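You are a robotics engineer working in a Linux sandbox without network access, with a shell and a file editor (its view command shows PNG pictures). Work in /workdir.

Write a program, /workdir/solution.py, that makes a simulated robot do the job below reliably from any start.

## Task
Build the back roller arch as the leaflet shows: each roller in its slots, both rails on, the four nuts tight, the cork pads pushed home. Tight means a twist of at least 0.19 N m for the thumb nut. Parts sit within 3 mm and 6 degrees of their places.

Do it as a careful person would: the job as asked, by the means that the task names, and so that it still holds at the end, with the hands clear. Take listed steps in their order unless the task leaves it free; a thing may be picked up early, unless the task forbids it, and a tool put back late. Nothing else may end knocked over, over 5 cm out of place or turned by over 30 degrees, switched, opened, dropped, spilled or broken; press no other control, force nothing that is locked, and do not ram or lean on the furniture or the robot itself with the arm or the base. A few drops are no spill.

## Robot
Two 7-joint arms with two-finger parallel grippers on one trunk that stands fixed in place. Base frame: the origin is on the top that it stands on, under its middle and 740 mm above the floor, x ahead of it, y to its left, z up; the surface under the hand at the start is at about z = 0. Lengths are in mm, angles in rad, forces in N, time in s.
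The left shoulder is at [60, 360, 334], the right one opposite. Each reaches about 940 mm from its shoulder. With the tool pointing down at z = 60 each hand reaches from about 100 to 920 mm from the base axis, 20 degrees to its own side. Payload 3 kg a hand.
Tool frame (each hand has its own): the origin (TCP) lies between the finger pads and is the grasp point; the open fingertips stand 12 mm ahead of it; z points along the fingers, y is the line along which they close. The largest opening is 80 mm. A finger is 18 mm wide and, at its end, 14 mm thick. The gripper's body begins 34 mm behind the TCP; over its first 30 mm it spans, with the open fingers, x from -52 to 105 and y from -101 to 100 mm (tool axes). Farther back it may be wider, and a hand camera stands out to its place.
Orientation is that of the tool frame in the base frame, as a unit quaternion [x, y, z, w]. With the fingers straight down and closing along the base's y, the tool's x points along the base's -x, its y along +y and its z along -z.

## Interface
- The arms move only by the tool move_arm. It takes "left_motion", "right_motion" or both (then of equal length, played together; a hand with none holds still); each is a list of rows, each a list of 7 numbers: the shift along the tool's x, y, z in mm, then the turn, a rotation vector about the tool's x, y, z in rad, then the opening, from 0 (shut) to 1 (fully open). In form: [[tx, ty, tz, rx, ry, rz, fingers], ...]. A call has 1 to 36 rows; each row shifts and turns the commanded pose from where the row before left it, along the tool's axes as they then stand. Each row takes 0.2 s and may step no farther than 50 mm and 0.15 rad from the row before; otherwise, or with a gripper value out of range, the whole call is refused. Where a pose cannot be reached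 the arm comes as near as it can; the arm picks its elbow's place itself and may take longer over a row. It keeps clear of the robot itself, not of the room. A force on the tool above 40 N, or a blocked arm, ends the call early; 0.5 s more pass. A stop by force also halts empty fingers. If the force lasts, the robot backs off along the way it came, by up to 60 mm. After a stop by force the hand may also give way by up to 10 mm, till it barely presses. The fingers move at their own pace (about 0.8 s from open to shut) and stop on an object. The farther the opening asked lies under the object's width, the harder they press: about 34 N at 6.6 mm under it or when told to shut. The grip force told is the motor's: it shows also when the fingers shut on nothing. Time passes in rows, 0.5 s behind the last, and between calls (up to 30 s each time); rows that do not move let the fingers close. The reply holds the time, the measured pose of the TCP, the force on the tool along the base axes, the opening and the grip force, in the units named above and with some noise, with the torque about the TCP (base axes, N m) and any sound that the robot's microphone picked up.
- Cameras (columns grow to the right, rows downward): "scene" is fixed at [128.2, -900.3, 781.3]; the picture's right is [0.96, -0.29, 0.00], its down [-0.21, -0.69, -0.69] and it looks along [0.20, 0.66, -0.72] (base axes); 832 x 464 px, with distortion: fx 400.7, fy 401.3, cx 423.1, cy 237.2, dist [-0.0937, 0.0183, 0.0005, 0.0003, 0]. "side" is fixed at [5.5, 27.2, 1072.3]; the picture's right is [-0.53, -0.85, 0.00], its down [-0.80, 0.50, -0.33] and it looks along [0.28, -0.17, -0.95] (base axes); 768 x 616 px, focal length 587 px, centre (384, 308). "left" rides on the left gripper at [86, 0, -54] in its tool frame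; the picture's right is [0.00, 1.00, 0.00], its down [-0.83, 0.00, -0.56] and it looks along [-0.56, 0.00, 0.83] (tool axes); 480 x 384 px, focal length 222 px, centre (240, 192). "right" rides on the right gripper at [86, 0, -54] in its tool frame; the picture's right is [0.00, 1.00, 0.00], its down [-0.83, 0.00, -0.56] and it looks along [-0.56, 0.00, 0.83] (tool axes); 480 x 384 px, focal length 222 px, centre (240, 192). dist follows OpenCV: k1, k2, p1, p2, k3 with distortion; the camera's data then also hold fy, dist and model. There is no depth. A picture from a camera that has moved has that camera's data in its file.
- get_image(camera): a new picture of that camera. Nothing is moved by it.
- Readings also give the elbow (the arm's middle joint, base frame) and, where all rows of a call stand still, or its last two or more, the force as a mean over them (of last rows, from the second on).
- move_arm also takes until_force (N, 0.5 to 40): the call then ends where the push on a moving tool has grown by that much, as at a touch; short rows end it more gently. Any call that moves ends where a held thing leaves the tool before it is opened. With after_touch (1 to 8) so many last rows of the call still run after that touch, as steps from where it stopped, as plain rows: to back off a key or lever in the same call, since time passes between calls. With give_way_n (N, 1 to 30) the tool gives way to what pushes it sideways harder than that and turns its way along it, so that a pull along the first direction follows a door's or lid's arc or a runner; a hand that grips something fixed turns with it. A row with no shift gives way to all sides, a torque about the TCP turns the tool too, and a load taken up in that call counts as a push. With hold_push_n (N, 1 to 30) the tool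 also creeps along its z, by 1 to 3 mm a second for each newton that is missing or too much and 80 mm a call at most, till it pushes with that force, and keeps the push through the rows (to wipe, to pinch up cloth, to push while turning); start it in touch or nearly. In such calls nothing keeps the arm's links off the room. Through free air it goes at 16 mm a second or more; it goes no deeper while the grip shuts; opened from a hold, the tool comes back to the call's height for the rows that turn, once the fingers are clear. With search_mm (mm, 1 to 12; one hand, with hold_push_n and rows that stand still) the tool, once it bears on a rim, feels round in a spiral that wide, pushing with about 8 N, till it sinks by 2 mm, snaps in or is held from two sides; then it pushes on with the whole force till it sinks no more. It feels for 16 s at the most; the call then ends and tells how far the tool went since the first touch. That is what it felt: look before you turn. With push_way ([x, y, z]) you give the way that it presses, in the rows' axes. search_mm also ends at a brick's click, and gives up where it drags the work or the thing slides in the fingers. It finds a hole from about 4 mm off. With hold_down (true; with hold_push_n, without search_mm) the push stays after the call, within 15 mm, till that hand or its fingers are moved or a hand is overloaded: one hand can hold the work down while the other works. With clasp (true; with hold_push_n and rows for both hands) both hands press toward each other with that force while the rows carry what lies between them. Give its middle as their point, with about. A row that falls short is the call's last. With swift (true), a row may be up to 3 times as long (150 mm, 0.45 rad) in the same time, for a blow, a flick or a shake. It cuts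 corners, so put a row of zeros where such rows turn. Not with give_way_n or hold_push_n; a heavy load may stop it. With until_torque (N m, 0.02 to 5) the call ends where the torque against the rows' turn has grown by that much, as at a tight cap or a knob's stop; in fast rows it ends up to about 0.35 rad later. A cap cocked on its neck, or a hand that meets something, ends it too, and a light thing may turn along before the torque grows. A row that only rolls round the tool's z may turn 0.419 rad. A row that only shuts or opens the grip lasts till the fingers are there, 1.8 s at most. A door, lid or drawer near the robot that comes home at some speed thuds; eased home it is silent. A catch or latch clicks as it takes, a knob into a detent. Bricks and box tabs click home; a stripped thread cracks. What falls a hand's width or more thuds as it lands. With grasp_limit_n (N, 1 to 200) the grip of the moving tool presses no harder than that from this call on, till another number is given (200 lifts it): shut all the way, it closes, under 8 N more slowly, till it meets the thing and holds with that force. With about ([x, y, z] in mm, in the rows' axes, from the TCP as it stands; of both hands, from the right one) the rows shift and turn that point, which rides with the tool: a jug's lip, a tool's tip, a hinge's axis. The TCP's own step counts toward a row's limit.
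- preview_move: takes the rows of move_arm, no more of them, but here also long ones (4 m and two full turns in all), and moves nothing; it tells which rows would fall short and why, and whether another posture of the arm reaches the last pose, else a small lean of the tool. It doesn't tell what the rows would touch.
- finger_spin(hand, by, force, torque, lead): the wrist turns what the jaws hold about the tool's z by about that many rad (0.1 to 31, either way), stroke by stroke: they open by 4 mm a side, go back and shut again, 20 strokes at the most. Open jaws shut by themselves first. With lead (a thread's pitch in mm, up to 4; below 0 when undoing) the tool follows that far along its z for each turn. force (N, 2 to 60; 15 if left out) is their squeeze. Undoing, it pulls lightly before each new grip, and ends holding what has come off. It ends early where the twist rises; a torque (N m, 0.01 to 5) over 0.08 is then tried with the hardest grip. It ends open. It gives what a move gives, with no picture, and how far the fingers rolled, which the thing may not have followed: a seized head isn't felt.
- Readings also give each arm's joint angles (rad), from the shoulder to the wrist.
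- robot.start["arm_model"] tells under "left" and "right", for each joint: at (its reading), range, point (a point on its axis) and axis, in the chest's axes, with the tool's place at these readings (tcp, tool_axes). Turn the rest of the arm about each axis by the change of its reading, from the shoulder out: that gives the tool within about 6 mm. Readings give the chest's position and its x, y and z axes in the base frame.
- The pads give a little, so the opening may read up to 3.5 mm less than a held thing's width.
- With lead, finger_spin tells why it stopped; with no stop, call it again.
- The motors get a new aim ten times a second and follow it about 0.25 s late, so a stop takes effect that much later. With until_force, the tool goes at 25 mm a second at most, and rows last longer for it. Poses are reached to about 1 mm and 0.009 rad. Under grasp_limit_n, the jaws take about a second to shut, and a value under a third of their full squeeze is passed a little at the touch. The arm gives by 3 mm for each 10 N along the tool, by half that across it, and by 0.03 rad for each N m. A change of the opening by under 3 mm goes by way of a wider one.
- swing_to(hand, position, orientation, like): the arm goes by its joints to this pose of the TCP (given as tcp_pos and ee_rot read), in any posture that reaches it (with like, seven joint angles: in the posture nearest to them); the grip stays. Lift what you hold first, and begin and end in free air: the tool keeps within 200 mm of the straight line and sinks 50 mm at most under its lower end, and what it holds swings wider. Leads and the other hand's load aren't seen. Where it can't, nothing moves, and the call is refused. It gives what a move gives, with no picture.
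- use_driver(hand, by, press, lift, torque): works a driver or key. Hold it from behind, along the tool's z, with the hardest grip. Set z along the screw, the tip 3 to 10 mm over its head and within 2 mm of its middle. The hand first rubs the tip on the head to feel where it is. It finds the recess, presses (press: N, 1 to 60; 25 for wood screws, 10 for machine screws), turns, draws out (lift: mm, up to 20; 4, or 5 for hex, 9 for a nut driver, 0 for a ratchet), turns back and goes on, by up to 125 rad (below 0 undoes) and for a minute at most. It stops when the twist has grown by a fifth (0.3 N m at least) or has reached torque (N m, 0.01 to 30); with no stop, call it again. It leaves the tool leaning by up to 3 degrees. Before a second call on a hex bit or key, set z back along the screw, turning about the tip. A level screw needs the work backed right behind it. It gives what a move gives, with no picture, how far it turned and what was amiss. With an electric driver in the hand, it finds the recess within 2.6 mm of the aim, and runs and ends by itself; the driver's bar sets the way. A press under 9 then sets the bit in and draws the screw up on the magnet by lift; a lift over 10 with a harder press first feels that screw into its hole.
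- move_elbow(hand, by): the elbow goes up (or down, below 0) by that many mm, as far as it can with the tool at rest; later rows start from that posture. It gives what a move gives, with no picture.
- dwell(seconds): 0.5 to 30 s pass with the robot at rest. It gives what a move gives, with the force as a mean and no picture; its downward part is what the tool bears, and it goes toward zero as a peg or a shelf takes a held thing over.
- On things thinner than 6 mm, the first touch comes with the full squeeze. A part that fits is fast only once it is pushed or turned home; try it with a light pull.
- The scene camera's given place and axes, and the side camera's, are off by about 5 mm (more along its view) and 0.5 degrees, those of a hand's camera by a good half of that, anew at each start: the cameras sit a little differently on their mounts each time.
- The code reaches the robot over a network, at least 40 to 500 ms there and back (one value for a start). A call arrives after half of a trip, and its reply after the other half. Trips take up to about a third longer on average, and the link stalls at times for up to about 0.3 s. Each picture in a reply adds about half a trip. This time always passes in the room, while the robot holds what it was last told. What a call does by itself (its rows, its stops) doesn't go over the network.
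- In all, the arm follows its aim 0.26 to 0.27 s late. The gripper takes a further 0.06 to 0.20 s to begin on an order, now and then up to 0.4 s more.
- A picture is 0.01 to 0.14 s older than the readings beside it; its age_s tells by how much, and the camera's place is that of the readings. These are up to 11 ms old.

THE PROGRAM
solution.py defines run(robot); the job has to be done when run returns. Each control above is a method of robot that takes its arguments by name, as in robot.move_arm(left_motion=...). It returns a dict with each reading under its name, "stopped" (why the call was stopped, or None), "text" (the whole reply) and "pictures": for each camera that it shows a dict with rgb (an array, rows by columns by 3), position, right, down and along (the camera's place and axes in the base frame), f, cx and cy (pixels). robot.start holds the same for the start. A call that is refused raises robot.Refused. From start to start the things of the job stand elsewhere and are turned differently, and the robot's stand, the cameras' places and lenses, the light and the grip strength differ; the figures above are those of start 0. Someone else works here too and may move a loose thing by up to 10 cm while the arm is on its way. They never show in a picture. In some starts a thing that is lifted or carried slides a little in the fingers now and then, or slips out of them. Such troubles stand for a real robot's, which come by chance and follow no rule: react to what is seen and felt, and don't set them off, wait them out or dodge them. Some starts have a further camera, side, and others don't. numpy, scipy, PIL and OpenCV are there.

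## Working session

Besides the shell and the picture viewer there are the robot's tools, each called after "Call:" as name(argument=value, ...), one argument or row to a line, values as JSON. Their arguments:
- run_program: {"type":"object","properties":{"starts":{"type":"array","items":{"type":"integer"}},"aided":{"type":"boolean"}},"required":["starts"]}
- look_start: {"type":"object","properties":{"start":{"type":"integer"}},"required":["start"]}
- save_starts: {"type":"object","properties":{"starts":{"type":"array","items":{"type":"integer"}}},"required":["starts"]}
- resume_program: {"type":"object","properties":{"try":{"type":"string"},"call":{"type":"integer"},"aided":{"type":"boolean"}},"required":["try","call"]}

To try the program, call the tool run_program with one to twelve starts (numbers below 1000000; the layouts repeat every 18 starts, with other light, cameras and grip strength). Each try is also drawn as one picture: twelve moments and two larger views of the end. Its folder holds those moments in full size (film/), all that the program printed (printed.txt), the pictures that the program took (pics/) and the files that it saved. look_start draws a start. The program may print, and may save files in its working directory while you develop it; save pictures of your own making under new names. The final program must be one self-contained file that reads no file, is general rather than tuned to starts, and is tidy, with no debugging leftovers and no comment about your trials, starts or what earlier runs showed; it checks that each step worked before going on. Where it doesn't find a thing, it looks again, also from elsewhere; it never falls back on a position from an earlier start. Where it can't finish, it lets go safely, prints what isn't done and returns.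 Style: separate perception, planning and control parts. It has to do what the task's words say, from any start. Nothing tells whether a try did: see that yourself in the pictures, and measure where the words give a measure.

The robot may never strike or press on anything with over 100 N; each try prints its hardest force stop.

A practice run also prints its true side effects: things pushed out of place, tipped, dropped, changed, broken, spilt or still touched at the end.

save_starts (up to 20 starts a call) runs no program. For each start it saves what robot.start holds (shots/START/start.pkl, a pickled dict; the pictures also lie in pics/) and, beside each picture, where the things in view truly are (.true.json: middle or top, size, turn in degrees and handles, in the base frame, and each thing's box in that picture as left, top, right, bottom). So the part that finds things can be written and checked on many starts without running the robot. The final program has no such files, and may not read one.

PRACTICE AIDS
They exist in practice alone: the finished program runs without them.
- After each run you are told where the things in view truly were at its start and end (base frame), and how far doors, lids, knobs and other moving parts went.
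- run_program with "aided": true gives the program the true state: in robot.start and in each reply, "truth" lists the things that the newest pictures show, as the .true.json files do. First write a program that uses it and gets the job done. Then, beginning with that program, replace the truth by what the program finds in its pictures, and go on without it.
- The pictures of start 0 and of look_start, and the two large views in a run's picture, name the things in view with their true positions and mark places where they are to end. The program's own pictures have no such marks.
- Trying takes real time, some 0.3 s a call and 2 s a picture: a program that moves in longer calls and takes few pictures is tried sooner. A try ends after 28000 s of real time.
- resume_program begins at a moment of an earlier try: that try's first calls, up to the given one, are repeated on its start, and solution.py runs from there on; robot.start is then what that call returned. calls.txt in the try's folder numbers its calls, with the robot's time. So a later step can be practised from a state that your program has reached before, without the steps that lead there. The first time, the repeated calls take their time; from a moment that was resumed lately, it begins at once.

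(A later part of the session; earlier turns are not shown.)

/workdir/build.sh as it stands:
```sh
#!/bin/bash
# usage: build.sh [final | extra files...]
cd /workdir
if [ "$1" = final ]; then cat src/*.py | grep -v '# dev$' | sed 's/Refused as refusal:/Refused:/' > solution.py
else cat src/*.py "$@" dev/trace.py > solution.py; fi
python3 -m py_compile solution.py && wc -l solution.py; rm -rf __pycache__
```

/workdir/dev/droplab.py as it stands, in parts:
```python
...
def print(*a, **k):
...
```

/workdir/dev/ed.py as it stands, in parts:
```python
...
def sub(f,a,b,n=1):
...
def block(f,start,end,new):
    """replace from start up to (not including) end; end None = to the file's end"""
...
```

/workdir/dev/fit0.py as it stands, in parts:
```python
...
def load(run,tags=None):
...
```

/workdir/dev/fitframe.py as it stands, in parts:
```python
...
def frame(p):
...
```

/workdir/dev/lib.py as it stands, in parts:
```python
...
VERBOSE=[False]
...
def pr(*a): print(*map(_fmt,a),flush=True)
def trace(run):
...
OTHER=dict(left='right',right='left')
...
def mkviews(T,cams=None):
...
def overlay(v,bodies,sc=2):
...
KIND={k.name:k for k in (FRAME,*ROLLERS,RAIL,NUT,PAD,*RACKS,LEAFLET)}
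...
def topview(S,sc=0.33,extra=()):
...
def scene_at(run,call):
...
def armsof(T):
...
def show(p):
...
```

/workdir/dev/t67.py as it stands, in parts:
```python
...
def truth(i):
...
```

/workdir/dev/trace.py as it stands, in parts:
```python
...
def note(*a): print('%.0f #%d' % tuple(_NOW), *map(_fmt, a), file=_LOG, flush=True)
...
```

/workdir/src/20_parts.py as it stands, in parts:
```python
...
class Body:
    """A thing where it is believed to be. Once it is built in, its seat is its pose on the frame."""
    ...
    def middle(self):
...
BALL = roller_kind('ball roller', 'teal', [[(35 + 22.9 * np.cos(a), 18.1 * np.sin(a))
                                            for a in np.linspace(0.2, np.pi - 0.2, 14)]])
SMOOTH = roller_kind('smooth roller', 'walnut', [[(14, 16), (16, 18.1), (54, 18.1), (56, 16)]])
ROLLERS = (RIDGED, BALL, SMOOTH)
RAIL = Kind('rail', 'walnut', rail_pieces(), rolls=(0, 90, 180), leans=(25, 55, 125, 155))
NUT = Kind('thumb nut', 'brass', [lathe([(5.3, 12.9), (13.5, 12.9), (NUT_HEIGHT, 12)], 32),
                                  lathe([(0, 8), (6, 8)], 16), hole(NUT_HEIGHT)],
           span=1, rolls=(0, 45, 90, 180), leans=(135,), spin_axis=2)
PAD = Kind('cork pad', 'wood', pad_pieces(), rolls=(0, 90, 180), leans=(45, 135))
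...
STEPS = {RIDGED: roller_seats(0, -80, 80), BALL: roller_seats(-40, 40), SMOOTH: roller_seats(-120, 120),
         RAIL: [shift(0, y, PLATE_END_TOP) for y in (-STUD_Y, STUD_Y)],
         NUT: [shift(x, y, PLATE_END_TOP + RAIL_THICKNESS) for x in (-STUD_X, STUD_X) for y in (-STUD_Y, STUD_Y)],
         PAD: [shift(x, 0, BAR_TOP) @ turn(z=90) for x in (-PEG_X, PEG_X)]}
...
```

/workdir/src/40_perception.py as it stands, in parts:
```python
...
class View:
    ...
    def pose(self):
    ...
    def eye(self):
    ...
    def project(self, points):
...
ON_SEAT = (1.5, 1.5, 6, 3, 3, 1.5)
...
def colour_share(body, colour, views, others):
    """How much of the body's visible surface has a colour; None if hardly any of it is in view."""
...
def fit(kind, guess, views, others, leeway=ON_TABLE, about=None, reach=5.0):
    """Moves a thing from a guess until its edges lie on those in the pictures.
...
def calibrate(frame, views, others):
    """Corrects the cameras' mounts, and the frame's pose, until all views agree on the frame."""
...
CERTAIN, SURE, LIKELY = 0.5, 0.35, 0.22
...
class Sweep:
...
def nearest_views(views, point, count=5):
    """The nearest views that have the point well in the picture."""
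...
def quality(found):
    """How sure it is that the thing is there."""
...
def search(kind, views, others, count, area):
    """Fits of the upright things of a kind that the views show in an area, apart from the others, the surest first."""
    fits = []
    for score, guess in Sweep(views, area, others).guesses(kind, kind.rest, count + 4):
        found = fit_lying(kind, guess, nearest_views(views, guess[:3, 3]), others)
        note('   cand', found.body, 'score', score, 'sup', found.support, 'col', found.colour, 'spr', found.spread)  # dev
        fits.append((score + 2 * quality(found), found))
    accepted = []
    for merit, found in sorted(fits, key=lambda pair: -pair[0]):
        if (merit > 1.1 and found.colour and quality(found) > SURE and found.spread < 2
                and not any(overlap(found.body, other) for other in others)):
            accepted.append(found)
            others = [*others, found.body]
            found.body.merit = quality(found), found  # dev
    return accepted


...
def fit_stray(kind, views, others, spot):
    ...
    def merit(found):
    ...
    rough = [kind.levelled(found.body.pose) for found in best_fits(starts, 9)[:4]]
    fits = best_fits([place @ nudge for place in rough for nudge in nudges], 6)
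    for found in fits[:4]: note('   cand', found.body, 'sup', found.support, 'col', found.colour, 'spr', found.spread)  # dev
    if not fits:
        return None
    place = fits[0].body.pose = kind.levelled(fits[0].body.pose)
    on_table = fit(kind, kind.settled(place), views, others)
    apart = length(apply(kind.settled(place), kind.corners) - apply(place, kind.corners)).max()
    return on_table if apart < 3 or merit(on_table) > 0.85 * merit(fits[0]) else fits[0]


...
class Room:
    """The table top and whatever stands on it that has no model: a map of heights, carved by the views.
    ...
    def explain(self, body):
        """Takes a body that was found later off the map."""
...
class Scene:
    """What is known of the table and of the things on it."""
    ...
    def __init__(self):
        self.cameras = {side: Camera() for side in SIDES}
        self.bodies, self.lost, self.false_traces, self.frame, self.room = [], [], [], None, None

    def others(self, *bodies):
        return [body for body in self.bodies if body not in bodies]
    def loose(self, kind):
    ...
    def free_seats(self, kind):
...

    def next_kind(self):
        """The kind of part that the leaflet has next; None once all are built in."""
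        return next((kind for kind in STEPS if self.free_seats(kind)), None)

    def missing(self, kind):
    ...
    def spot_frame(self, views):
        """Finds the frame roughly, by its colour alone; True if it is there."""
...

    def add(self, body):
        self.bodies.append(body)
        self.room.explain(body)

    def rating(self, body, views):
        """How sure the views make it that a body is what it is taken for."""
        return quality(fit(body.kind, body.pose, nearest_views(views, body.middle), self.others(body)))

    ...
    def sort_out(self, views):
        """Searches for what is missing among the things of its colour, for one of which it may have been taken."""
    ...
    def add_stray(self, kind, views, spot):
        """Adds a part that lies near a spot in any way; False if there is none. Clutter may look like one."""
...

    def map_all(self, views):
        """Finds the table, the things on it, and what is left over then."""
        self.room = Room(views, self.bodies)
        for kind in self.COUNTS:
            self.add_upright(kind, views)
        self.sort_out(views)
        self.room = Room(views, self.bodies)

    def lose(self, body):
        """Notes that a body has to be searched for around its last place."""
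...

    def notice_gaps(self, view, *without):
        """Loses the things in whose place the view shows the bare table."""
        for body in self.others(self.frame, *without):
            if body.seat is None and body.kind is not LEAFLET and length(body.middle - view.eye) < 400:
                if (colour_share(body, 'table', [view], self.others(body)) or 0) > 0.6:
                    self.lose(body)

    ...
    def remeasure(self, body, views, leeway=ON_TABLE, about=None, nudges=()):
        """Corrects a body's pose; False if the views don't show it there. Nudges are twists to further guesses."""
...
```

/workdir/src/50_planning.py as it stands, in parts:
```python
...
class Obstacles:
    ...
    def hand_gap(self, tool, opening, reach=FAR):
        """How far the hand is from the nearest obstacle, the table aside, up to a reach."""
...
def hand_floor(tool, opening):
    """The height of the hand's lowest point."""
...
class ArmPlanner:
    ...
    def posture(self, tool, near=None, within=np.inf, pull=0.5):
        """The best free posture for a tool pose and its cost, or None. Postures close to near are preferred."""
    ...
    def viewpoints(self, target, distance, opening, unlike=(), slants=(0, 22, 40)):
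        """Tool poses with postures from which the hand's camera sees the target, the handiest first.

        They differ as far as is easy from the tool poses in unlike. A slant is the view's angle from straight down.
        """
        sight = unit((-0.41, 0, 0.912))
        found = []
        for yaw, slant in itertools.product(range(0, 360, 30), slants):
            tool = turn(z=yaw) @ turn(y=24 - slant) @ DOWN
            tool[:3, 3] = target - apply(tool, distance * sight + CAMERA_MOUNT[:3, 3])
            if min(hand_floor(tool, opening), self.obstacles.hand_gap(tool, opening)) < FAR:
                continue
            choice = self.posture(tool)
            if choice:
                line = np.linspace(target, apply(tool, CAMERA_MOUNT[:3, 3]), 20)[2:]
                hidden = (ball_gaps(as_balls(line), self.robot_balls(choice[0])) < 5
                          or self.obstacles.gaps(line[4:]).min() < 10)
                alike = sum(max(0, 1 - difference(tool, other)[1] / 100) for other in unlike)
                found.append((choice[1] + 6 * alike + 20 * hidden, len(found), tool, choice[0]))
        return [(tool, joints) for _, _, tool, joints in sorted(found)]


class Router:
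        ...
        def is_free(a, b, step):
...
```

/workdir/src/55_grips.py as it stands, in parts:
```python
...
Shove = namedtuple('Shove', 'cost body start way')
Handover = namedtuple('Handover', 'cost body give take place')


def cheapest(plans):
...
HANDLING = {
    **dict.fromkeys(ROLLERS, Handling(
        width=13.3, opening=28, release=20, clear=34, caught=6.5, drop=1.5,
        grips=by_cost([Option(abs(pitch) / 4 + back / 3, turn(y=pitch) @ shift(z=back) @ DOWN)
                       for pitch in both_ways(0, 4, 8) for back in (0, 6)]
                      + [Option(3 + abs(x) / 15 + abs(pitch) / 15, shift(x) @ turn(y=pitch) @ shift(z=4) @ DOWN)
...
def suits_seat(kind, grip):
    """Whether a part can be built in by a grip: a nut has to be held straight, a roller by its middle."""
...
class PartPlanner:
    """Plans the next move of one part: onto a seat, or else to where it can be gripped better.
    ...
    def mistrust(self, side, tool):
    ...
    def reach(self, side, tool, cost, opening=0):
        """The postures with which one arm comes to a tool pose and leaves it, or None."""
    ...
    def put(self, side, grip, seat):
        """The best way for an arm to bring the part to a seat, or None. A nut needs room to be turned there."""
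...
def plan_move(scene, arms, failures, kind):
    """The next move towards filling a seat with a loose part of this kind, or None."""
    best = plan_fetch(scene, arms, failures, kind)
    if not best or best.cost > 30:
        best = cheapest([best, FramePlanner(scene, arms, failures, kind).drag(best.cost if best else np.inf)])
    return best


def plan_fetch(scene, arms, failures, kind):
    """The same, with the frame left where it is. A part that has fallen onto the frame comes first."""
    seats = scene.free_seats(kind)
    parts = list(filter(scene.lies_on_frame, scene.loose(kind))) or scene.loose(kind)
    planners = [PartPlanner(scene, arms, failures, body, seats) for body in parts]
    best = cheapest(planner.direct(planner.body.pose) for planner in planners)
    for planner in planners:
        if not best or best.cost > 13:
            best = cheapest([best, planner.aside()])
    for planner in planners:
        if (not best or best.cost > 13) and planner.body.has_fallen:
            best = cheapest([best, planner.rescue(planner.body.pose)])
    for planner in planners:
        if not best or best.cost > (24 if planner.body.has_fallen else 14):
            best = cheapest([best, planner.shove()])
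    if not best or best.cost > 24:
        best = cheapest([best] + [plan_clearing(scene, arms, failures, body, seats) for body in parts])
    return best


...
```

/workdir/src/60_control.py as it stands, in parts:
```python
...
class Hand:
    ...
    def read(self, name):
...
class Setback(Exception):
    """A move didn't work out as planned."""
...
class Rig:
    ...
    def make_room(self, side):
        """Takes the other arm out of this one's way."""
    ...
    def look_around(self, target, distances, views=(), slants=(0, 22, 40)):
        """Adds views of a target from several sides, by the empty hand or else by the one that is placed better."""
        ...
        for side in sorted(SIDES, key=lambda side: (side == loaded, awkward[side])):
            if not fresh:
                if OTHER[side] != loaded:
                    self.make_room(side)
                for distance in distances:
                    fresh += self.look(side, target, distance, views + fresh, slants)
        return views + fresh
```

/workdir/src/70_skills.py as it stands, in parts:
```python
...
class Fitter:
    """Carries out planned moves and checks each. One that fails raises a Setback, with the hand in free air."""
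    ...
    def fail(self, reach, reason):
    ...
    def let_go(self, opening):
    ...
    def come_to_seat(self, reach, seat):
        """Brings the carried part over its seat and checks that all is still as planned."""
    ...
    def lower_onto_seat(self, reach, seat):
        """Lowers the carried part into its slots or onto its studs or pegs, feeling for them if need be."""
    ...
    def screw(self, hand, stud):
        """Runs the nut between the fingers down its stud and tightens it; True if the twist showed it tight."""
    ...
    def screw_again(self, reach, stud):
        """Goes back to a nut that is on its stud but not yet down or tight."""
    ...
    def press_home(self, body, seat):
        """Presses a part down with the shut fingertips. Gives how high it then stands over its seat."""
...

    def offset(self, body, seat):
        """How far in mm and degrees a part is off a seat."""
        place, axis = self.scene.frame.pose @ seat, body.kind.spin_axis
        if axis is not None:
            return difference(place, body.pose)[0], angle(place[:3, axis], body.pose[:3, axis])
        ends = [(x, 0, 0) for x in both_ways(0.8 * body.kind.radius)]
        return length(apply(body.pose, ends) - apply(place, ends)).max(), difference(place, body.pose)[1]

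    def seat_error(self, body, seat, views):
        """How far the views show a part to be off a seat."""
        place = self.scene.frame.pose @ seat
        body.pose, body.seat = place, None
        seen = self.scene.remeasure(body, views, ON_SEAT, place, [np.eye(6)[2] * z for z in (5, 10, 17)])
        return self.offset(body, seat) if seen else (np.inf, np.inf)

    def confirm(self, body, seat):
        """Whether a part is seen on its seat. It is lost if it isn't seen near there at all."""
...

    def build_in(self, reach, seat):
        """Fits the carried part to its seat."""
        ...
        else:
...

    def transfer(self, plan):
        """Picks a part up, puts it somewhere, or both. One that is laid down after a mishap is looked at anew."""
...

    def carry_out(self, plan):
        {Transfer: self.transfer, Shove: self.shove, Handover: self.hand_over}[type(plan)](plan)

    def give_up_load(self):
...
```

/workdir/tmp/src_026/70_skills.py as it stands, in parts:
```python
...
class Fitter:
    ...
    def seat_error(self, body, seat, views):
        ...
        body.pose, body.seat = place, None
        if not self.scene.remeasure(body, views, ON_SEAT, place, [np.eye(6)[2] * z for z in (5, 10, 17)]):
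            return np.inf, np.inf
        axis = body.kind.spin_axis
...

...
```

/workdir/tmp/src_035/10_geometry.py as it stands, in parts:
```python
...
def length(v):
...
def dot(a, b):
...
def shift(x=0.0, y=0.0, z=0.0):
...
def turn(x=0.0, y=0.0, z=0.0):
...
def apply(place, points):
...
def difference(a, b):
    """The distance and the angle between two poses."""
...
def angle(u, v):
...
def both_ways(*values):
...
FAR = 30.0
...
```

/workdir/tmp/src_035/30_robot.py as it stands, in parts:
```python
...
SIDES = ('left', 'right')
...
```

```bash
cd /workdir; cat dev/ed.py dev/trace.py dev/t67.py
```

```text
import glob
def sub(f,a,b,n=1):
    f=glob.glob('/workdir/src/%s*'%f)[0];s=open(f).read(); assert s.count(a)>=1,(f,a)
    assert n==0 or s.count(a)==1,('many',f,a)
    open(f,'w').write(s.replace(a,b))
def block(f,start,end,new):
    """replace from start up to (not including) end; end None = to the file's end"""
    f=glob.glob('/workdir/src/%s*'%f)[0];s=open(f).read(); assert s.count(start)==1,(s.count(start),f,start)
    i=s.index(start);j=len(s) if end is None else s.index(end,i+1)
    open(f,'w').write(s[:i]+new+s[j:])


# ---- development wrapper (not part of the final program) ----
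import pickle as _pickle, time as _time, traceback as _tb
np.set_printoptions(precision=2, suppress=True, linewidth=200)
_LOG = open('log.txt', 'w'); _NOW = [0.0, 0]
def _fmt(a):
    if isinstance(a, np.ndarray) and a.shape == (4, 4):
        return '<%.1f %.1f %.1f|%.1f %.1f %.1f>' % (*a[:3, 3], *Rotation.from_matrix(a[:3, :3] @ (DOWN[:3, :3] if a[2, 2] < -0.2 else np.eye(3))).as_euler('ZYX', degrees=True))
    if isinstance(a, Body): return a.kind.name + _fmt(a.pose)
    if isinstance(a, (float, np.floating)): return '%.2f' % a
    if isinstance(a, (list, tuple)): return '[' + ' '.join(map(_fmt, a)) + ']'
    return str(a)
def note(*a): print('%.0f #%d' % tuple(_NOW), *map(_fmt, a), file=_LOG, flush=True)
_TK = {'frame': 'arch frame', 'rail': 'curved rail'}
def versus(body, views):
    ts = [t for v in views for t in (getattr(v, 'truth', None) or []) if t['name'] == _TK.get(body.kind.name, body.kind.name)]
    if not ts: return ''
    t = min(ts, key=lambda t: length(body.middle - t['centre']))
    dy = (heading(body.pose) - t['yaw'] + 45) % 90 - 45 if body.kind is not NUT else 0
    return 'ERR %s yaw %.1f tilt %s' % ((body.middle - t['centre']).round(1), dy, t.get('tilt'))
def note_plan(job, p):
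    S = job.scene
    if not hasattr(note_plan, 'f'): note_plan.f = open('scenes.pkl', 'wb'); _pickle.dump({k: v for k, v in vars(S.room).items() if k != 'cloud'}, note_plan.f)
    _pickle.dump((_NOW[1], [(b.kind.name, b.pose, b.seat) for b in S.bodies], {s: (c.mount, c.tints) for s, c in S.cameras.items()}), note_plan.f); note_plan.f.flush()
    if p is None: return
    if isinstance(p, Shove): note('PLAN shove', p.body, p.start.side, p.start.tool, p.way.round(), p.start.opening, p.cost)
    elif isinstance(p, Handover): note('PLAN handover', p.give.side, p.give.tool, p.take.tool, p.cost)
    elif not p.put: note('PLAN rescue', p.body, p.pick.side, p.pick.tool, p.cost)
    else: note('PLAN', type(p).__name__, p.body, p.put.side, p.pick and p.pick.tool, '->', 'aside' if p.seat is None else p.seat[:2, 3], p.put.tool, p.cost)
class _Traced:
    def __init__(s, robot):
        s.r = robot; s.start = robot.start; s.Refused = robot.Refused; s.f = open('trace.pkl', 'wb'); s.c = open('moves.txt', 'w')
        _pickle.dump(('start', {}, {k: v for k, v in robot.start.items() if k != 'pictures'}), s.f)
    def __getattr__(s, name):
        def call(**k):
            _NOW[1] += 1; t0 = _time.time()
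            try: r = getattr(s.r, name)(**k)
            except s.r.Refused as e:
                _pickle.dump((name, k, str(e)), s.f); raise
            keep = dict(r)
            if name == 'get_image':
                for p in r['pictures'].values(): p['truth'] = r.get('truth')
                keep['pictures'] = {c: dict(p, rgb=cv2.imencode('.png', p['rgb'])[1]) for c, p in r['pictures'].items()}
            elif 't' in r:
                _NOW[0] = r['t']; h = k.get('hand') or ('left' if 'left_motion' in k else 'right')
                say = [l for l in r['text'].split('\n') if not l.startswith(('left_', 'right_', 'chest', 't:', 'left joints', 'right joints', 'stops so', 'truth'))]
                print('%.0f #%d' % tuple(_NOW), name[:5], h[0], len(k.get(h + '_motion', [])), _fmt(pose(r[h + '_tcp_pos'], Rotation.from_quat(r[h + '_ee_rot']).as_matrix())), 'F', r[h + '_force'], 'M', r[h + '_wrist_torque'], 'gap', r[h + '_finger_gap'], '%.1fs' % (_time.time() - t0), *[x[:130] for x in say], file=s.c, flush=True)
            _pickle.dump((name, k, keep), s.f); s.f.flush()
            return r
        return call
_run = run
def run(robot):
    t0, c0 = _time.time(), _time.process_time()
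    try: _run(_Traced(robot))
    except Exception:
        note(_tb.format_exc()); raise SystemExit('CRASH ' + _tb.format_exc()[-200:])
    finally: note('real', _time.time() - t0, 'cpu', _time.process_time() - c0)
from lib import *
from multiprocessing import Pool
def truth(i):
    d={}
    for f in glob.glob(f'/workdir/shots/{i}/pics/*.true.json'):
        j=json.load(open(f));j=j if isinstance(j,list) else j['things']
        for t in j:
            if t['name'] in TRUEKIND: d[t['name'],tuple(t['centre'])]=truebody(t)
    return list(d.values())
def one(run):
    i=int(run.split('start')[1])%18
    if glob.glob(f'/workdir/runs/{run}/trace.pkl'):
        S=Scene();T=trace(run);n=[k for k,x in enumerate(T) if x[0]=='get_image'][:14]
        if len(n)<14 or T[0][2]['t']>1: return run+' skip'
        V,c,_=mkviews(T[:n[-1]+1],S.cameras)
    else: S,V,arms=jsonviews(run,14)
    t0=time.process_time()
    S.spot_frame(V[:8]);calibrate(S.frame,V,[]);S.map_all(V)
    tr=truth(i)
    wrong=[b for b in S.bodies if b.kind in STEPS and min([length(b.middle-t.middle) for t in tr if t.kind is b.kind]+[999])>5]
    return ' '.join(map(_fmt,[run,i,'%.0fs'%(time.process_time()-t0),'miss',{k.name:S.missing(k) for k in S.COUNTS if S.missing(k)},'wrong',[(b,b.merit[0]) for b in wrong],[(b.middle[:2].round(),b.merit[0]) for b in S.bodies if b.kind in RACKS]]))
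from lib import _fmt
runs=sorted([d.split('/')[-1] for g in sys.argv[1:] for d in glob.glob('/workdir/runs/'+g)],key=lambda r:int(r.split('start')[1])%18)
with Pool(2) as p:
    for r in p.imap(one,runs): print(r,flush=True)
```

```bash
cd /workdir/dev; cat > e90.py <<'E'
from ed import *
# --- scene
sub('40','''        self.bodies, self.lost, self.false_traces, self.frame, self.room = [], [], [], None, None
''','''        self.bodies, self.lost, self.false_traces, self.frame, self.room = [], [], [], None, None
        self.first_views, self.first_bodies = [], []
''')
sub('40','''    def add(self, body):
        self.bodies.append(body)
        self.room.explain(body)
''','''    def add(self, body):
        """Adds a body. The room is mapped anew if the first views show it too, since it was taken for clutter then."""
        self.bodies.append(body)
        if (colour_share(body, body.kind.colour, self.first_views, self.first_bodies) or 0) > 0.6:
            self.map_room(self.first_views, [*self.first_bodies, body])
        self.room.explain(body)
''')
sub('40','''    def map_all(self, views):
''','''    def map_room(self, views, bodies):
        self.first_views, self.first_bodies = views, [Body(body.kind, body.pose) for body in bodies]
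        self.room = Room(views, bodies)

    def map_all(self, views):
''')
sub('40','''        self.sort_out(views)
        self.room = Room(views, self.bodies)
''','''        self.sort_out(views)
        self.map_room(views, self.bodies)
''')
sub('40','''    def notice_gaps(self, view, *without):
''','''    def regain(self, body):
        """Notes that a body has been seen after all."""
        if body in self.lost:
            self.lost.remove(body)
            self.bodies.append(body)

    def notice_gaps(self, view, *without):
''')
sub('40','''    def next_kind(self):
''','''    def offset(self, body, seat):
        """How far in mm and degrees a part is off a seat, whichever way round it lies."""
        places, axis = [self.frame.pose @ seat @ turn(z=yaw) for yaw in (0, 180)], body.kind.spin_axis
        place = min(places, key=lambda place: difference(place, body.pose)[1] if axis is None
                    else angle(place[:3, axis], body.pose[:3, axis]))
        if axis is not None:
            return difference(place, body.pose)[0], angle(place[:3, axis], body.pose[:3, axis])
        ends = [(x, 0, 0) for x in both_ways(0.8 * body.kind.radius)]
        return length(apply(body.pose, ends) - apply(place, ends)).max(), difference(place, body.pose)[1]

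    def next_kind(self):
''')
sub('40','''        places, axis = [self.frame.pose @ seat @ turn(z=yaw) for yaw in (0, 180)], body.kind.spin_axis
        place = min(places, key=lambda place: difference(place, body.pose)[1] if axis is None
                    else angle(place[:3, axis], body.pose[:3, axis]))
''','''        place, axis = self.frame.pose @ seat, body.kind.spin_axis
        place = place @ turn(z=180 * (dot(place[:3, 0], body.pose[:3, 0]) < 0))
''')
# --- skills
block('70','    def offset(self, body, seat):','    def seat_error(','')
sub('70','''        return self.offset(body, seat) if seen else (np.inf, np.inf)
''','''        if not seen:
            return np.inf, np.inf
        self.scene.regain(body)
        return self.scene.offset(body, seat)
''')
sub('70','''        seen = self.scene.remeasure(body, views, ON_SEAT, place, [np.eye(6)[2] * z for z in (5, 10, 17)])
        if not seen:
''','''        if not self.scene.remeasure(body, views, ON_SEAT, place, [np.eye(6)[2] * z for z in (5, 10, 17)]):
''')
block('70','    def build_in(self, reach, seat):','    def transfer(self','''    def bring_home(self, body, reach, seat, fast):
        """Checks a part that is on its seat or nearly so, and presses or screws it down if need be."""
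        body.pose = self.scene.frame.pose @ seat
        for attempt in range(1 if body.kind in ROLLERS else 3):
            if body.kind is PAD or (attempt and body.kind is RAIL):
                self.press_home(body, seat)
            elif attempt:
                fast = self.screw_again(reach, self.scene.frame.pose @ seat)
            if self.confirm(body, seat) and (fast or attempt == 2):
                body.pose, body.seat = self.scene.frame.pose @ seat, seat
                self.slack_nuts += not fast
                return
            if body not in self.scene.bodies or self.scene.offset(body, seat)[1] > (6 if body.kind is NUT else 2.5):
                break
        self.fail(reach, f'a {body.kind.name} does not sit right')

    def build_in(self, reach, seat):
        """Fits the carried part to its seat."""
        body, fast = self.rig.load.body, True
        self.come_to_seat(reach, seat)
        self.lower_onto_seat(reach, seat)
        if body.kind is NUT:
            fast = self.screw(self.rig.hands[reach.side], self.scene.frame.pose @ seat)
        else:
            self.let_go(HANDLING[body.kind].release)
        self.bring_home(body, reach, seat, fast)

    def settle(self, plan):
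        """Finishes a part that has got onto its seat by itself."""
        self.bring_home(plan.body, plan.put, plan.seat, fast=plan.body.kind is not NUT)

''')
sub('70','''        {Transfer: self.transfer, Shove: self.shove, Handover: self.hand_over}[type(plan)](plan)
''','''        {Transfer: self.transfer, Shove: self.shove, Handover: self.hand_over, Settling: self.settle}[type(plan)](plan)
''')
# --- planning
sub('55','''Handover = namedtuple('Handover', 'cost body give take place')
''','''Handover = namedtuple('Handover', 'cost body give take place')
Settling = namedtuple('Settling', 'cost body put seat')
''')
sub('55','''    best = plan_fetch(scene, arms, failures, kind)
    if not best or best.cost > 30:
''','''    best = cheapest([*settlings(scene, arms, failures, kind), plan_fetch(scene, arms, failures, kind)])
    if not best or best.cost > 30:
''')
sub('55','''def plan_fetch(scene, arms, failures, kind):
    """The same, with the frame left where it is. A part that has fallen onto the frame comes first."""
''','''def settlings(scene, arms, failures, kind):
    """Moves that finish a part which lies on a free seat already, or nearly so. They get dearer with each failure."""
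    for body, seat in itertools.product(scene.loose(kind), scene.free_seats(kind)):
        if np.all(np.less(scene.offset(body, seat), (2.5 if kind in ROLLERS else HANDLING[kind].caught, 4))):
            planner = PartPlanner(scene, arms, failures, body)
            if put := cheapest(planner.put(side, grip, seat) for side in SIDES for grip in HANDLING[kind].grips[:12]
                               if suits_seat(kind, grip)):
                yield Settling(2 * sum(planner.mistrust(side, put.tool) for side in SIDES), body, put, seat)


def plan_fetch(scene, arms, failures, kind):
    """A move with a loose part, the frame left where it is. A part that has fallen onto the frame comes first."""
''')
s=open('trace.py').read()
s=s.replace("    elif not p.put:","    elif isinstance(p, Settling): note('PLAN settle', p.body, p.seat[:2, 3], p.cost)\n    elif not p.put:")
open('trace.py','w').write(s)
E
python3 e90.py; cd ..; grep -n "def colour_share" -A16 src/40_perception.py; grep -n "def outline" -A25 src/40_perception.py; ./build.sh; awk 'length>120' <(cat src/*.py | grep -v '# dev$')
```

```text
186:def colour_share(body, colour, views, others):
187-    """How much of the body's visible surface has a colour; None if hardly any of it is in view."""
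188-    points, normals = body.kind.skin
189-    some = thinned(points, body.kind.radius / 8)
190-    points, normals = apply(body.pose, points[some]), normals[some] @ body.pose[:3, :3].T
191-    shares = []
192-    for view in views:
193-        facing = points[(angle(normals, view.eye - points) < 60) & (normals[:, 2] > 0.3)]
194-        columns, rows = np.round(view.project(facing[view.sees(facing, [body, *others])])).astype(int).T
195-        shares.extend(view.colours[colour][rows, columns])
196-    return np.mean(shares) if len(shares) >= 5 else None
197-
198-
199-def fit(kind, guess, views, others, leeway=ON_TABLE, about=None, reach=5.0):
200-    """Moves a thing from a guess until its edges lie on those in the pictures.
201-
202-    The leeway counts in the axes of the pose given as about, or else in the base's, about the thing's middle.
143:def outline(body, view, others):
144-    """Indices of the body's edge points that show as edges in the view."""
145-    points, _, normals_a, normals_b = body.kind.edges
146-    rays = apply(inverse(body.pose), view.eye) - points
147-    front_a, front_b = dot(rays, normals_a) > 0, dot(rays, normals_b) > 0
148-    some = np.flatnonzero((front_a != front_b) | (front_a & front_b & (dot(normals_a, normals_b) < 0.6)))
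149-    return some[view.sees(apply(body.pose, points[some]), [body, *others])]
150-
151-
152-def match_edges(body, view, some, reach):
153-    """For some edge points of a body: how many pixels off they are, and how that changes as they move."""
154-    camera = view.pose
155-    points = apply(body.pose, body.kind.edges.points[some])
156-    local = apply(inverse(camera), points)
157-    tangents = body.kind.edges.tangents[some] @ (camera[:3, :3].T @ body.pose[:3, :3]).T
158-    flat = local[:, :2] / local[:, 2:]
159-    along = (tangents[:, :2] - flat * tangents[:, 2:]) * view.focal / local[:, 2:]
160-    normals = unit(along[:, ::-1] * (1, -1))
161-    offsets, strengths = view.edge_offsets(view.project(points), normals, reach)
162-    gradients = np.c_[normals, -dot(normals, flat)] * view.focal / local[:, 2:] @ camera[:3, :3].T
163-    scale = np.minimum(1, 1.5 / length(gradients))
164-    return Match(points, gradients * scale[:, None], offsets * scale, np.clip((strengths - 3) / 9, 0, 1))
165-
166-
167-def twist_rows(match, about):
168-    """How the offsets answer to a small shift and turn along the axes of a pose."""
2885 solution.py
```

```bash
cd /workdir/dev; cat > e91.py <<'E'
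from ed import *
sub('40','''        """Adds a body. The room is mapped anew if the first views show it too, since it was taken for clutter then."""
        self.bodies.append(body)
        if (colour_share(body, body.kind.colour, self.first_views, self.first_bodies) or 0) > 0.6:
''','''        """Adds a body. The room is mapped anew if the first views show it too and it was taken for clutter then."""
        self.bodies.append(body)
        shown_first = colour_share(body, body.kind.colour, self.first_views, self.first_bodies) or 0
        if shown_first > 0.6 and not self.room.is_free(body.cloud):
''')
sub('40','''    return on_table if apart < 3 or merit(on_table) > 0.85 * merit(fits[0]) else fits[0]
''','''    sunk = apart < 6 and fits[0].body.middle[2] < on_table.body.middle[2] - 1
    return on_table if apart < 3 or sunk or merit(on_table) > 0.85 * merit(fits[0]) else fits[0]
''')
E
python3 e91.py; cat > t71.py <<'E'
from lib import *
VERBOSE[0]=False
run='043_start240'
S=Scene();T=trace(run);arms=armsof(T)
V,c,_=mkviews(T[:192],S.cameras)
print(len(V),[v.call for v in V[-12:]])
S.spot_frame(V[:8]);calibrate(S.frame,V[:14],[]);S.map_all(V[:14])
VERBOSE[0]=True
sw=[v for v in V if 152<v.call<=180];cl=[v for v in V if v.call>180]
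spot=np.array([60.,-132,18])
t=time.time();print(S.add_stray(BALL,cl+nearest_views(sw,spot,2),spot),time.time()-t)
cv2.imwrite('../tmp/m.png',topview(S,0.55))
b=S.bodies[-1];pr(b)
S.bodies=[x for x in S.bodies if x.kind is not BALL or x is b]
F={s:[] for s in SIDES}
t=time.time();print(show(plan_move(S,arms,F,BALL)),time.time()-t)
b=Body(BALL,shift(55.5,-129.2,18)@turn(z=91.8))
cv2.imwrite('../tmp/m2.png',np.vstack([np.hstack([overlay(v,[b],1) for v in vs]) for vs in (cl,nearest_views(V[:14],spot,3))]))
E
python3 t71.py
```

```text
41 [152, 156, 160, 163, 166, 171, 174, 177, 180, 185, 188, 191]
   cand ball roller<54.5 -128.3 15.7|92.2 0.7 18.9> sup 0.51 col 0.93 spr 0.51
   cand ball roller<54.2 -128.5 15.7|-88.1 -0.6 2.0> sup 0.50 col 0.89 spr 0.53
   cand ball roller<54.6 -129.1 15.9|91.7 0.3 3.7> sup 0.34 col 0.94 spr 0.52
   cand ball roller<63.4 -131.8 26.0|75.8 -16.9 1.7> sup 0.31 col 0.89 spr 0.75
stray ball roller<55.8 -128.9 18.0|91.8 0.0 0.0> tilt 0.00 q0.34 s0.2 
False 0.8483107089996338
thumb nut<438.1 -633.4 -0.0|-1.2 -0.0 0.0>Traceback (most recent call last):
  File "/workdir/dev/t71.py", line 16, in <module>
    t=time.time();print(show(plan_move(S,arms,F,BALL)),time.time()-t)
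                             ~~~~~~~~~^^^^^^^^^^^^^^^
  File "/workdir/src/55_grips.py", line 540, in plan_move
    best = cheapest([best, FramePlanner(scene, arms, failures, kind).drag(best.cost if best else np.inf)])
                           ~~~~~~~~~~~~~~~~~~~~~~~~~~~~~~~~~~~~~~~~~~~~~~^^^^^^^^^^^^^^^^^^^^^^^^^^^^^^^
  File "/workdir/src/55_grips.py", line 525, in drag
    part = min(self.scene.loose(self.kind), key=lambda body: length(body.middle - self.body.middle))
ValueError: min() iterable argument is empty
```

```bash
cd /workdir/dev; sed -i 's/^t=time.time();print(show(plan_move.*$/if S.loose(BALL): print(show(plan_move(S,arms,F,BALL)))/' t71.py; cat >> t71.py <<'E'
def crop(v):
    im=overlay(v,[b],4);q=(v.project(b.middle[None])[0]*4).astype(int);im=np.pad(im,((300,300),(300,300),(0,0)));return im[q[1]+50:q[1]+550,q[0]+50:q[0]+550]
cv2.imwrite('../tmp/m2.png',np.vstack([np.hstack([crop(v) for v in vs]) for vs in (cl,nearest_views(V[:14],spot,3))]))
for v in cl+nearest_views(sw,spot,2)+nearest_views(V[:14],spot,5):
    f=fit(BALL,b.pose,[v],S.bodies);pr(v.call,v.side,f.body,f.share,f.support,length(v.eye-spot))
E
python3 t71.py | tail -11
```

```text
False 0.8210954666137695
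thumb nut<438.1 -633.4 -0.0|-1.2 -0.0 0.0>
185 left ball roller<56.2 -128.2 18.0|91.6 0.0 0.0> 0.43 0.41 223.12
188 left ball roller<55.8 -129.2 18.0|91.7 0.0 0.0> 0.41 0.34 223.12
191 left ball roller<55.9 -128.9 18.0|91.7 -0.0 -0.0> 0.41 0.33 223.12
166 left ball roller<55.2 -128.5 18.0|91.3 -0.0 -0.0> 0.42 0.39 370.51
15 left ball roller<54.3 -129.7 18.0|91.6 -0.0 0.0> 0.41 0.40 412.12
32 right ball roller<55.6 -128.8 18.0|90.5 -0.0 0.0> 0.80 0.78 416.74
38 right ball roller<56.5 -129.6 18.0|91.6 -0.0 -0.0> 0.57 0.49 422.17
51 left ball roller<57.8 -129.6 18.0|93.9 -0.0 0.0> 0.51 0.45 438.09
45 left ball roller<57.8 -128.8 18.0|93.3 -0.0 -0.0> 0.57 0.57 440.92
```

View /workdir/tmp/m2.png

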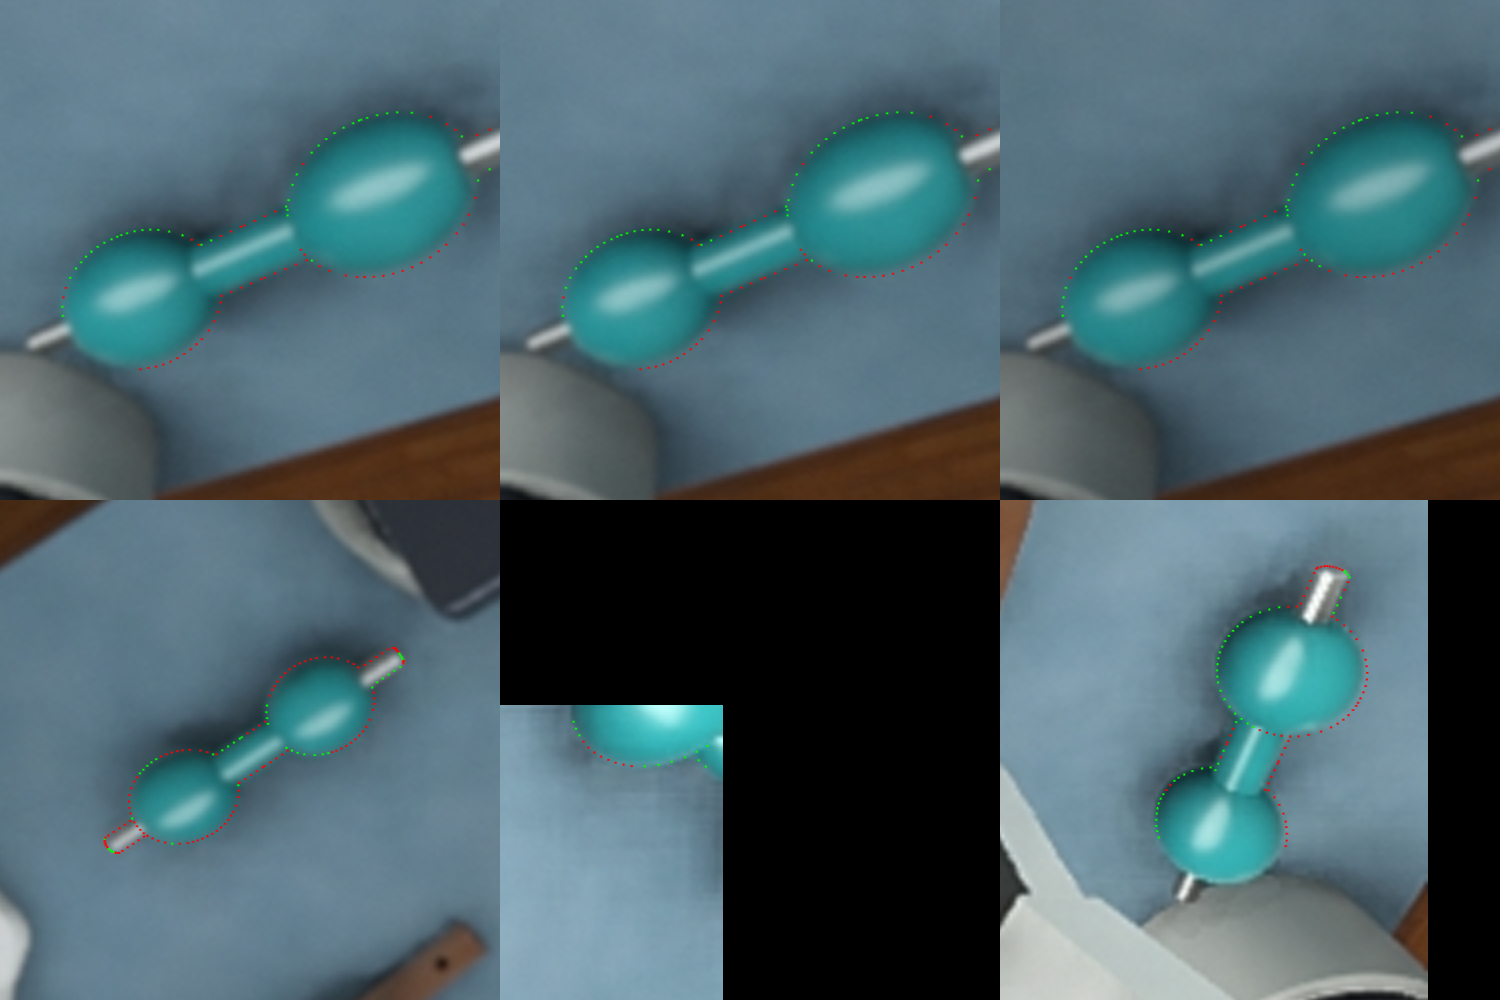

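```bash
cd /workdir/dev; cat > t72.py <<'E'
from lib import *
import re
exec(open('t67.py').read().split('def one')[0])
from collections import defaultdict
tr={i:truth(i) for i in range(18)}
good=defaultdict(list);bad=defaultdict(list)
for f in sorted(glob.glob('/workdir/runs/0[34]*/log.txt')):
    run=f.split('/')[-2];i=int(run.split('start')[1])%18;first=None;seen=set()
    for l in open(f):
        if 'PLAN' in l: break
        m=re.search(r'cand (.*)<(\S+) (\S+) (\S+)\|.*score (\S+) sup (\S+) col (\S+) spr (\S+)',l)
        if not m or m[7]=='None' or l in seen: continue
        seen.add(l)
        K=KIND[m[1]]
        if K not in STEPS: continue
        p=np.array([float(m[2]),float(m[3])]);sc,sup,col=map(float,(m[5],m[6],m[7]));q=sup*min(1,col/.6)
        d=min(length(p-t.middle[:2]) for t in tr[i] if t.kind is K);d2=min(length(p-t.middle[:2])-t.kind.radius for t in tr[i])
        if d<5: good[K.name].append((round(q,2),sc,col,run,p))
        elif d2>20 and p[1]>-900: bad[K.name].append((round(q,2),sc,col,run,p))
for k in good:
    print(k,len(good[k]));print(' worst true',*sorted(good[k],key=lambda x:x[0])[:6],sep='\n   ')
    print(' best false',*sorted(bad[k],key=lambda x:-2*x[0]-x[1])[:4],sep='\n   ')
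E
python3 t72.py; grep -n "def edge_offsets" -A22 ../src/40_perception.py
```

```text
rail 159
 worst true
   (0.57, 0.88, 0.73, '035_start166', array([480.5, -65.8]))
   (0.62, 0.94, 0.96, '031_start126', array([ 465.3, -179.8]))
   (0.62, 0.9, 0.98, '037_start182', array([217.8,  20. ]))
   (0.63, 0.86, 0.93, '030_start113', array([ 220.8, -157.8]))
   (0.64, 0.81, 0.91, '032_start143', array([ 203.2, -209.2]))
   (0.64, 0.92, 0.98, '043_start245', array([ 457.8, -430.2]))
 best false
   (0.18, 0.51, 0.91, '030_start119', array([ -51.7, -684.9]))
   (0.19, 0.47, 0.96, '030_start119', array([ -49.6, -152.3]))
   (0.14, 0.54, 0.8, '032_start150', array([ -48.2, -662.2]))
   (0.16, 0.5, 0.92, '037_start181', array([ -48.6, -656.3]))
ball roller 158
 worst true
   (0.31, 0.71, 0.87, '042_start233', array([ 115. , -116.4]))
   (0.31, 0.66, 0.89, '043_start240', array([  56.7, -129.4]))
   (0.35, 0.7, 0.85, '031_start136', array([146.2,  24.3]))
   (0.4, 0.72, 0.86, '042_start226', array([145.8,  24.7]))
   (0.43, 0.64, 0.91, '035_start166', array([332.4, 205.4]))
   (0.44, 0.71, 0.9, '043_start247', array([295.6, 113.8]))
 best false
   (0.3, 0.48, 0.94, '043_start241', array([440.6, 371.8]))
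   (0.29, 0.49, 0.94, '043_start237', array([439.7, 370.9]))
   (0.29, 0.48, 0.88, '032_start146', array([445.4, 550.3]))
   (0.32, 0.41, 0.8, '032_start146', array([456.9, 620.4]))
smooth roller 158
 worst true
   (0.3, 0.66, 0.85, '031_start129', array([354.1, 131.2]))
   (0.39, 0.68, 0.92, '043_start240', array([290.5,  40.4]))
   (0.4, 0.64, 0.79, '037_start180', array([ 229.3, -223.8]))
   (0.41, 0.59, 0.81, '032_start143', array([ 273. , -542.9]))
   (0.41, 0.72, 0.9, '035_start162', array([275.5, 159.6]))
   (0.42, 0.65, 0.9, '032_start138', array([240.9, 152.3]))
 best false
   (0.29, 0.35, 1.0, '031_start127', array([-55.2, 215.9]))
   (0.2, 0.42, 0.97, '031_start130', array([ -49.8, -880.8]))
   (0.23, 0.35, 0.72, '031_start130', array([  90.1, -697.8]))
   (0.2, 0.4, 0.94, '032_start146', array([ -44.3, -847.8]))
cork pad 158
 worst true
   (0.63, 0.82, 0.99, '031_start136', array([426.4, 162.1]))
   (0.64, 0.55, 0.96, '032_start139', array([641.5, 175. ]))
   (0.67, 0.75, 0.99, '035_start162', array([346.9, 288.1]))
   (0.68, 0.8, 0.99, '035_start166', array([455.7, 328.9]))
   (0.68, 0.73, 0.99, '037_start182', array([481.9, 419.8]))
   (0.68, 0.83, 0.99, '042_start227', array([355.7,  67.2]))
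 best false
ridged roller 237
 worst true
   (0.49, 0.62, 0.87, '042_start230', array([ 359.6, -657.2]))
   (0.52, 0.57, 0.91, '042_start226', array([330.3, 283.5]))
   (0.53, 0.63, 0.89, '032_start149', array([139.7,  42.2]))
   (0.55, 0.62, 0.91, '031_start131', array([139.9,  43.1]))
   (0.56, 0.47, 0.86, '035_start166', array([ 295.3, -376.5]))
   (0.56, 0.75, 0.9, '042_start230', array([140.8, 152.8]))
 best false
thumb nut 316
 worst true
   (0.47, 0.89, 1.0, '042_start230', array([ 494.3, -495.3]))
   (0.49, 0.79, 0.97, '042_start229', array([ 395.4, -352.7]))
   (0.5, 0.7, 0.88, '035_start175', array([ 395.5, -352.9]))
   (0.52, 0.64, 0.83, '043_start244', array([  83.5, -473.5]))
   (0.53, 0.85, 0.97, '042_start230', array([ 462.1, -435. ]))
   (0.54, 0.75, 0.76, '042_start232', array([ 417.8, -536.2]))
 best false
   (0.43, 0.63, 0.87, '035_start175', array([377.8, 447.8]))
   (0.41, 0.64, 0.88, '031_start133', array([377.6, 401.7]))
   (0.39, 0.66, 0.88, '032_start159', array([377.4, 298.3]))
   (0.37, 0.68, 0.89, '037_start186', array([378.4, 297.6]))
110:    def edge_offsets(self, pixels, normals, reach):
111-        """How far along each normal the likeliest edge lies, in pixels, and how strong it is."""
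112-        step = 0.25 if reach < 5 else 0.5
113-        offsets = np.arange(-reach - 2, reach + 2.01, step)
114-        profiles = 0
115-        for aside in (-0.8, 0, 0.8):
116-            at = (pixels + aside * normals[:, ::-1] * (1, -1))[:, None] + offsets[:, None] * normals[:, None]
117-            profiles += cv2.remap(self.image, np.float32(at), None, cv2.INTER_LINEAR, borderMode=cv2.BORDER_REPLICATE)
118-        slopes = length(ndimage.gaussian_filter1d(profiles / 3, 0.6 / step, axis=1, order=1)) / step
119-        before, here, after, offsets = slopes[:, :-2], slopes[:, 1:-1], slopes[:, 2:], offsets[1:-1]
120-        peaks = (here >= before) & (here > after) & (np.abs(offsets) <= reach)
121-        best = np.arange(len(pixels)), np.argmax(peaks * np.sqrt(here) * np.exp(-(offsets / reach) ** 2), axis=1)
122-        fine = 0.5 * (before - after)[best] / np.minimum((before + after - 2 * here)[best], -1e-6)
123-        return offsets[best[1]] + step * np.clip(fine, -1, 1), (peaks * here)[best]
124-
125-
126-# ======================================================================================
127-# Perception: measuring a thing by its edges
128-# ======================================================================================
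129-
130-# How far a thing may be from its guess: mm along x, y, z, then degrees about them.
131-ON_TABLE = (30, 30, 0.02, 0.01, 0.01, 20)
132-LEVEL = (30, 30, 5, 0.05, 0.05, 20)
```

```bash
cd /workdir/dev; cat > e92.py <<'E'
from ed import *
sub('40','''    sunk = apart < 6 and fits[0].body.middle[2] < on_table.body.middle[2] - 1
    return on_table if apart < 3 or sunk or merit(on_table) > 0.85 * merit(fits[0]) else fits[0]
''','''    if apart < 3 or (apart < 6 and fits[0].body.middle[2] < on_table.body.middle[2] - 1):
        return max(fits[0], on_table, key=merit)._replace(body=on_table.body, spread=on_table.spread)
    return on_table if merit(on_table) > 0.85 * merit(fits[0]) else fits[0]
''')
sub('40','''        if (merit > 1.1 and found.colour and quality(found) > SURE and found.spread < 2
''','''        # The rims of the glossy rollers mirror the table, and so may hardly show against it.
        needed = LIKELY if kind in (BALL, SMOOTH) and merit > 1.2 else SURE
        if (merit > 1.1 and found.colour and quality(found) > needed and found.spread < 2
''')
sub('50','''            if min(hand_floor(tool, opening), self.obstacles.hand_gap(tool, opening)) < FAR:
                continue
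            choice = self.posture(tool)
''','''            if (min(hand_floor(tool, opening), self.obstacles.hand_gap(tool, opening)) < FAR
                    or any(max(difference(tool, other)) < 5 for other in unlike)):
                continue
            choice = self.posture(tool)
''')
sub('60','''            if not fresh:
                if OTHER[side] != loaded:
                    self.make_room(side)
                for distance in distances:
''','''            if len(fresh) < (1 if side == loaded else 2):
                if OTHER[side] != loaded:
                    self.make_room(side)
                for distance in distances[len(fresh):]:
''')
E
python3 e92.py; grep -n "look_around(" ../src/*.py; cat > t73.py <<'E'
from lib import *
VERBOSE[0]=False
run='043_start240'
S=Scene();T=trace(run);arms=armsof(T)
V,c,_=mkviews(T[:192],S.cameras)
S.spot_frame(V[:8]);calibrate(S.frame,V[:14],[]);S.map_all(V[:14]);print('missing',S.missing(BALL))
F={s:[] for s in SIDES}
S.bodies=[b for b in S.bodies if b.middle[0]>80];S.map_room(V[:14],S.bodies)
VERBOSE[0]=True
sw=[v for v in V if 152<v.call<=180];cl=[v for v in V if v.call>180]
spot=np.array([60.,-132,18])
a=topview(S,0.55)
t=time.time();print(S.add_stray(BALL,cl+nearest_views(sw,spot,2),spot),time.time()-t)
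cv2.imwrite('../tmp/m.png',np.vstack([a,topview(S,0.55)]))
b=S.bodies[-1];pr(b)
S.bodies=[x for x in S.bodies if x.kind is not BALL or x is b]
t=time.time();print(show(plan_move(S,arms,F,BALL)),time.time()-t)
S=scene_at('043_start239',426);arms=armsof(trace('043_start239'))
t=time.time();print(show(plan_move(S,arms,F,RAIL)),time.time()-t)
E
python3 t73.py
```

```text
../src/60_control.py:229:    def look_around(self, target, distances, views=(), slants=(0, 22, 40)):
../src/70_skills.py:190:                or self.scene.find_frame_again(self.rig.look_around(frame.middle, (330, 330)))):
../src/70_skills.py:292:            views = self.rig.look_around(middle, (200, 200, 240), slants=(30, 45)) if again else self.rig.glance(middle)
../src/80_job.py:58:                close = self.rig.look_around(spot, 3 * [150 + kind.radius], slants=(25, 45))
../src/80_job.py:67:            return scene.find_frame_again(self.rig.look_around(spot, (330, 330)))
../src/80_job.py:70:                views = self.rig.look_around(spot, distances, views)
missing 0
   cand ball roller<54.5 -128.3 15.7|92.2 0.7 18.9> sup 0.51 col 0.93 spr 0.51
   cand ball roller<54.2 -128.5 15.7|-88.1 -0.6 2.0> sup 0.50 col 0.89 spr 0.53
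   cand ball roller<54.6 -129.1 15.9|91.7 0.3 3.7> sup 0.34 col 0.94 spr 0.52
   cand ball roller<63.4 -131.8 26.0|75.8 -16.9 1.7> sup 0.31 col 0.89 spr 0.75
stray ball roller<55.8 -128.9 18.0|91.8 0.0 0.0> tilt 0.00 q0.51 s0.2 
True 1.2662744522094727
ball roller<55.8 -128.9 18.0|91.8 0.0 0.0>
Transfer ball roller 3 1.0311627388000488
Settling rail 0 1.6324210166931152
```

```bash
cd /workdir; cat > tmp/force_settle.py <<'E'

_count = {}
def _build_in(self, reach, seat):
    body = self.rig.load.body
    n = _count[body.kind] = _count.get(body.kind, 0) + 1
    self.come_to_seat(reach, seat)
    self.lower_onto_seat(reach, seat)
    if body.kind is NUT and n > 1:
        fast = self.screw(self.rig.hands[reach.side], self.scene.frame.pose @ seat)
    else:
        fast = True
        self.let_go(HANDLING[body.kind].release)
    if n <= (1 if body.kind in ROLLERS else 2):
        self.scene.lose(body)
        raise Setback('forced')
    self.bring_home(body, reach, seat, fast)
Fitter.build_in = _build_in
E
./build.sh tmp/force_settle.py
```

```text
2908 solution.py
```

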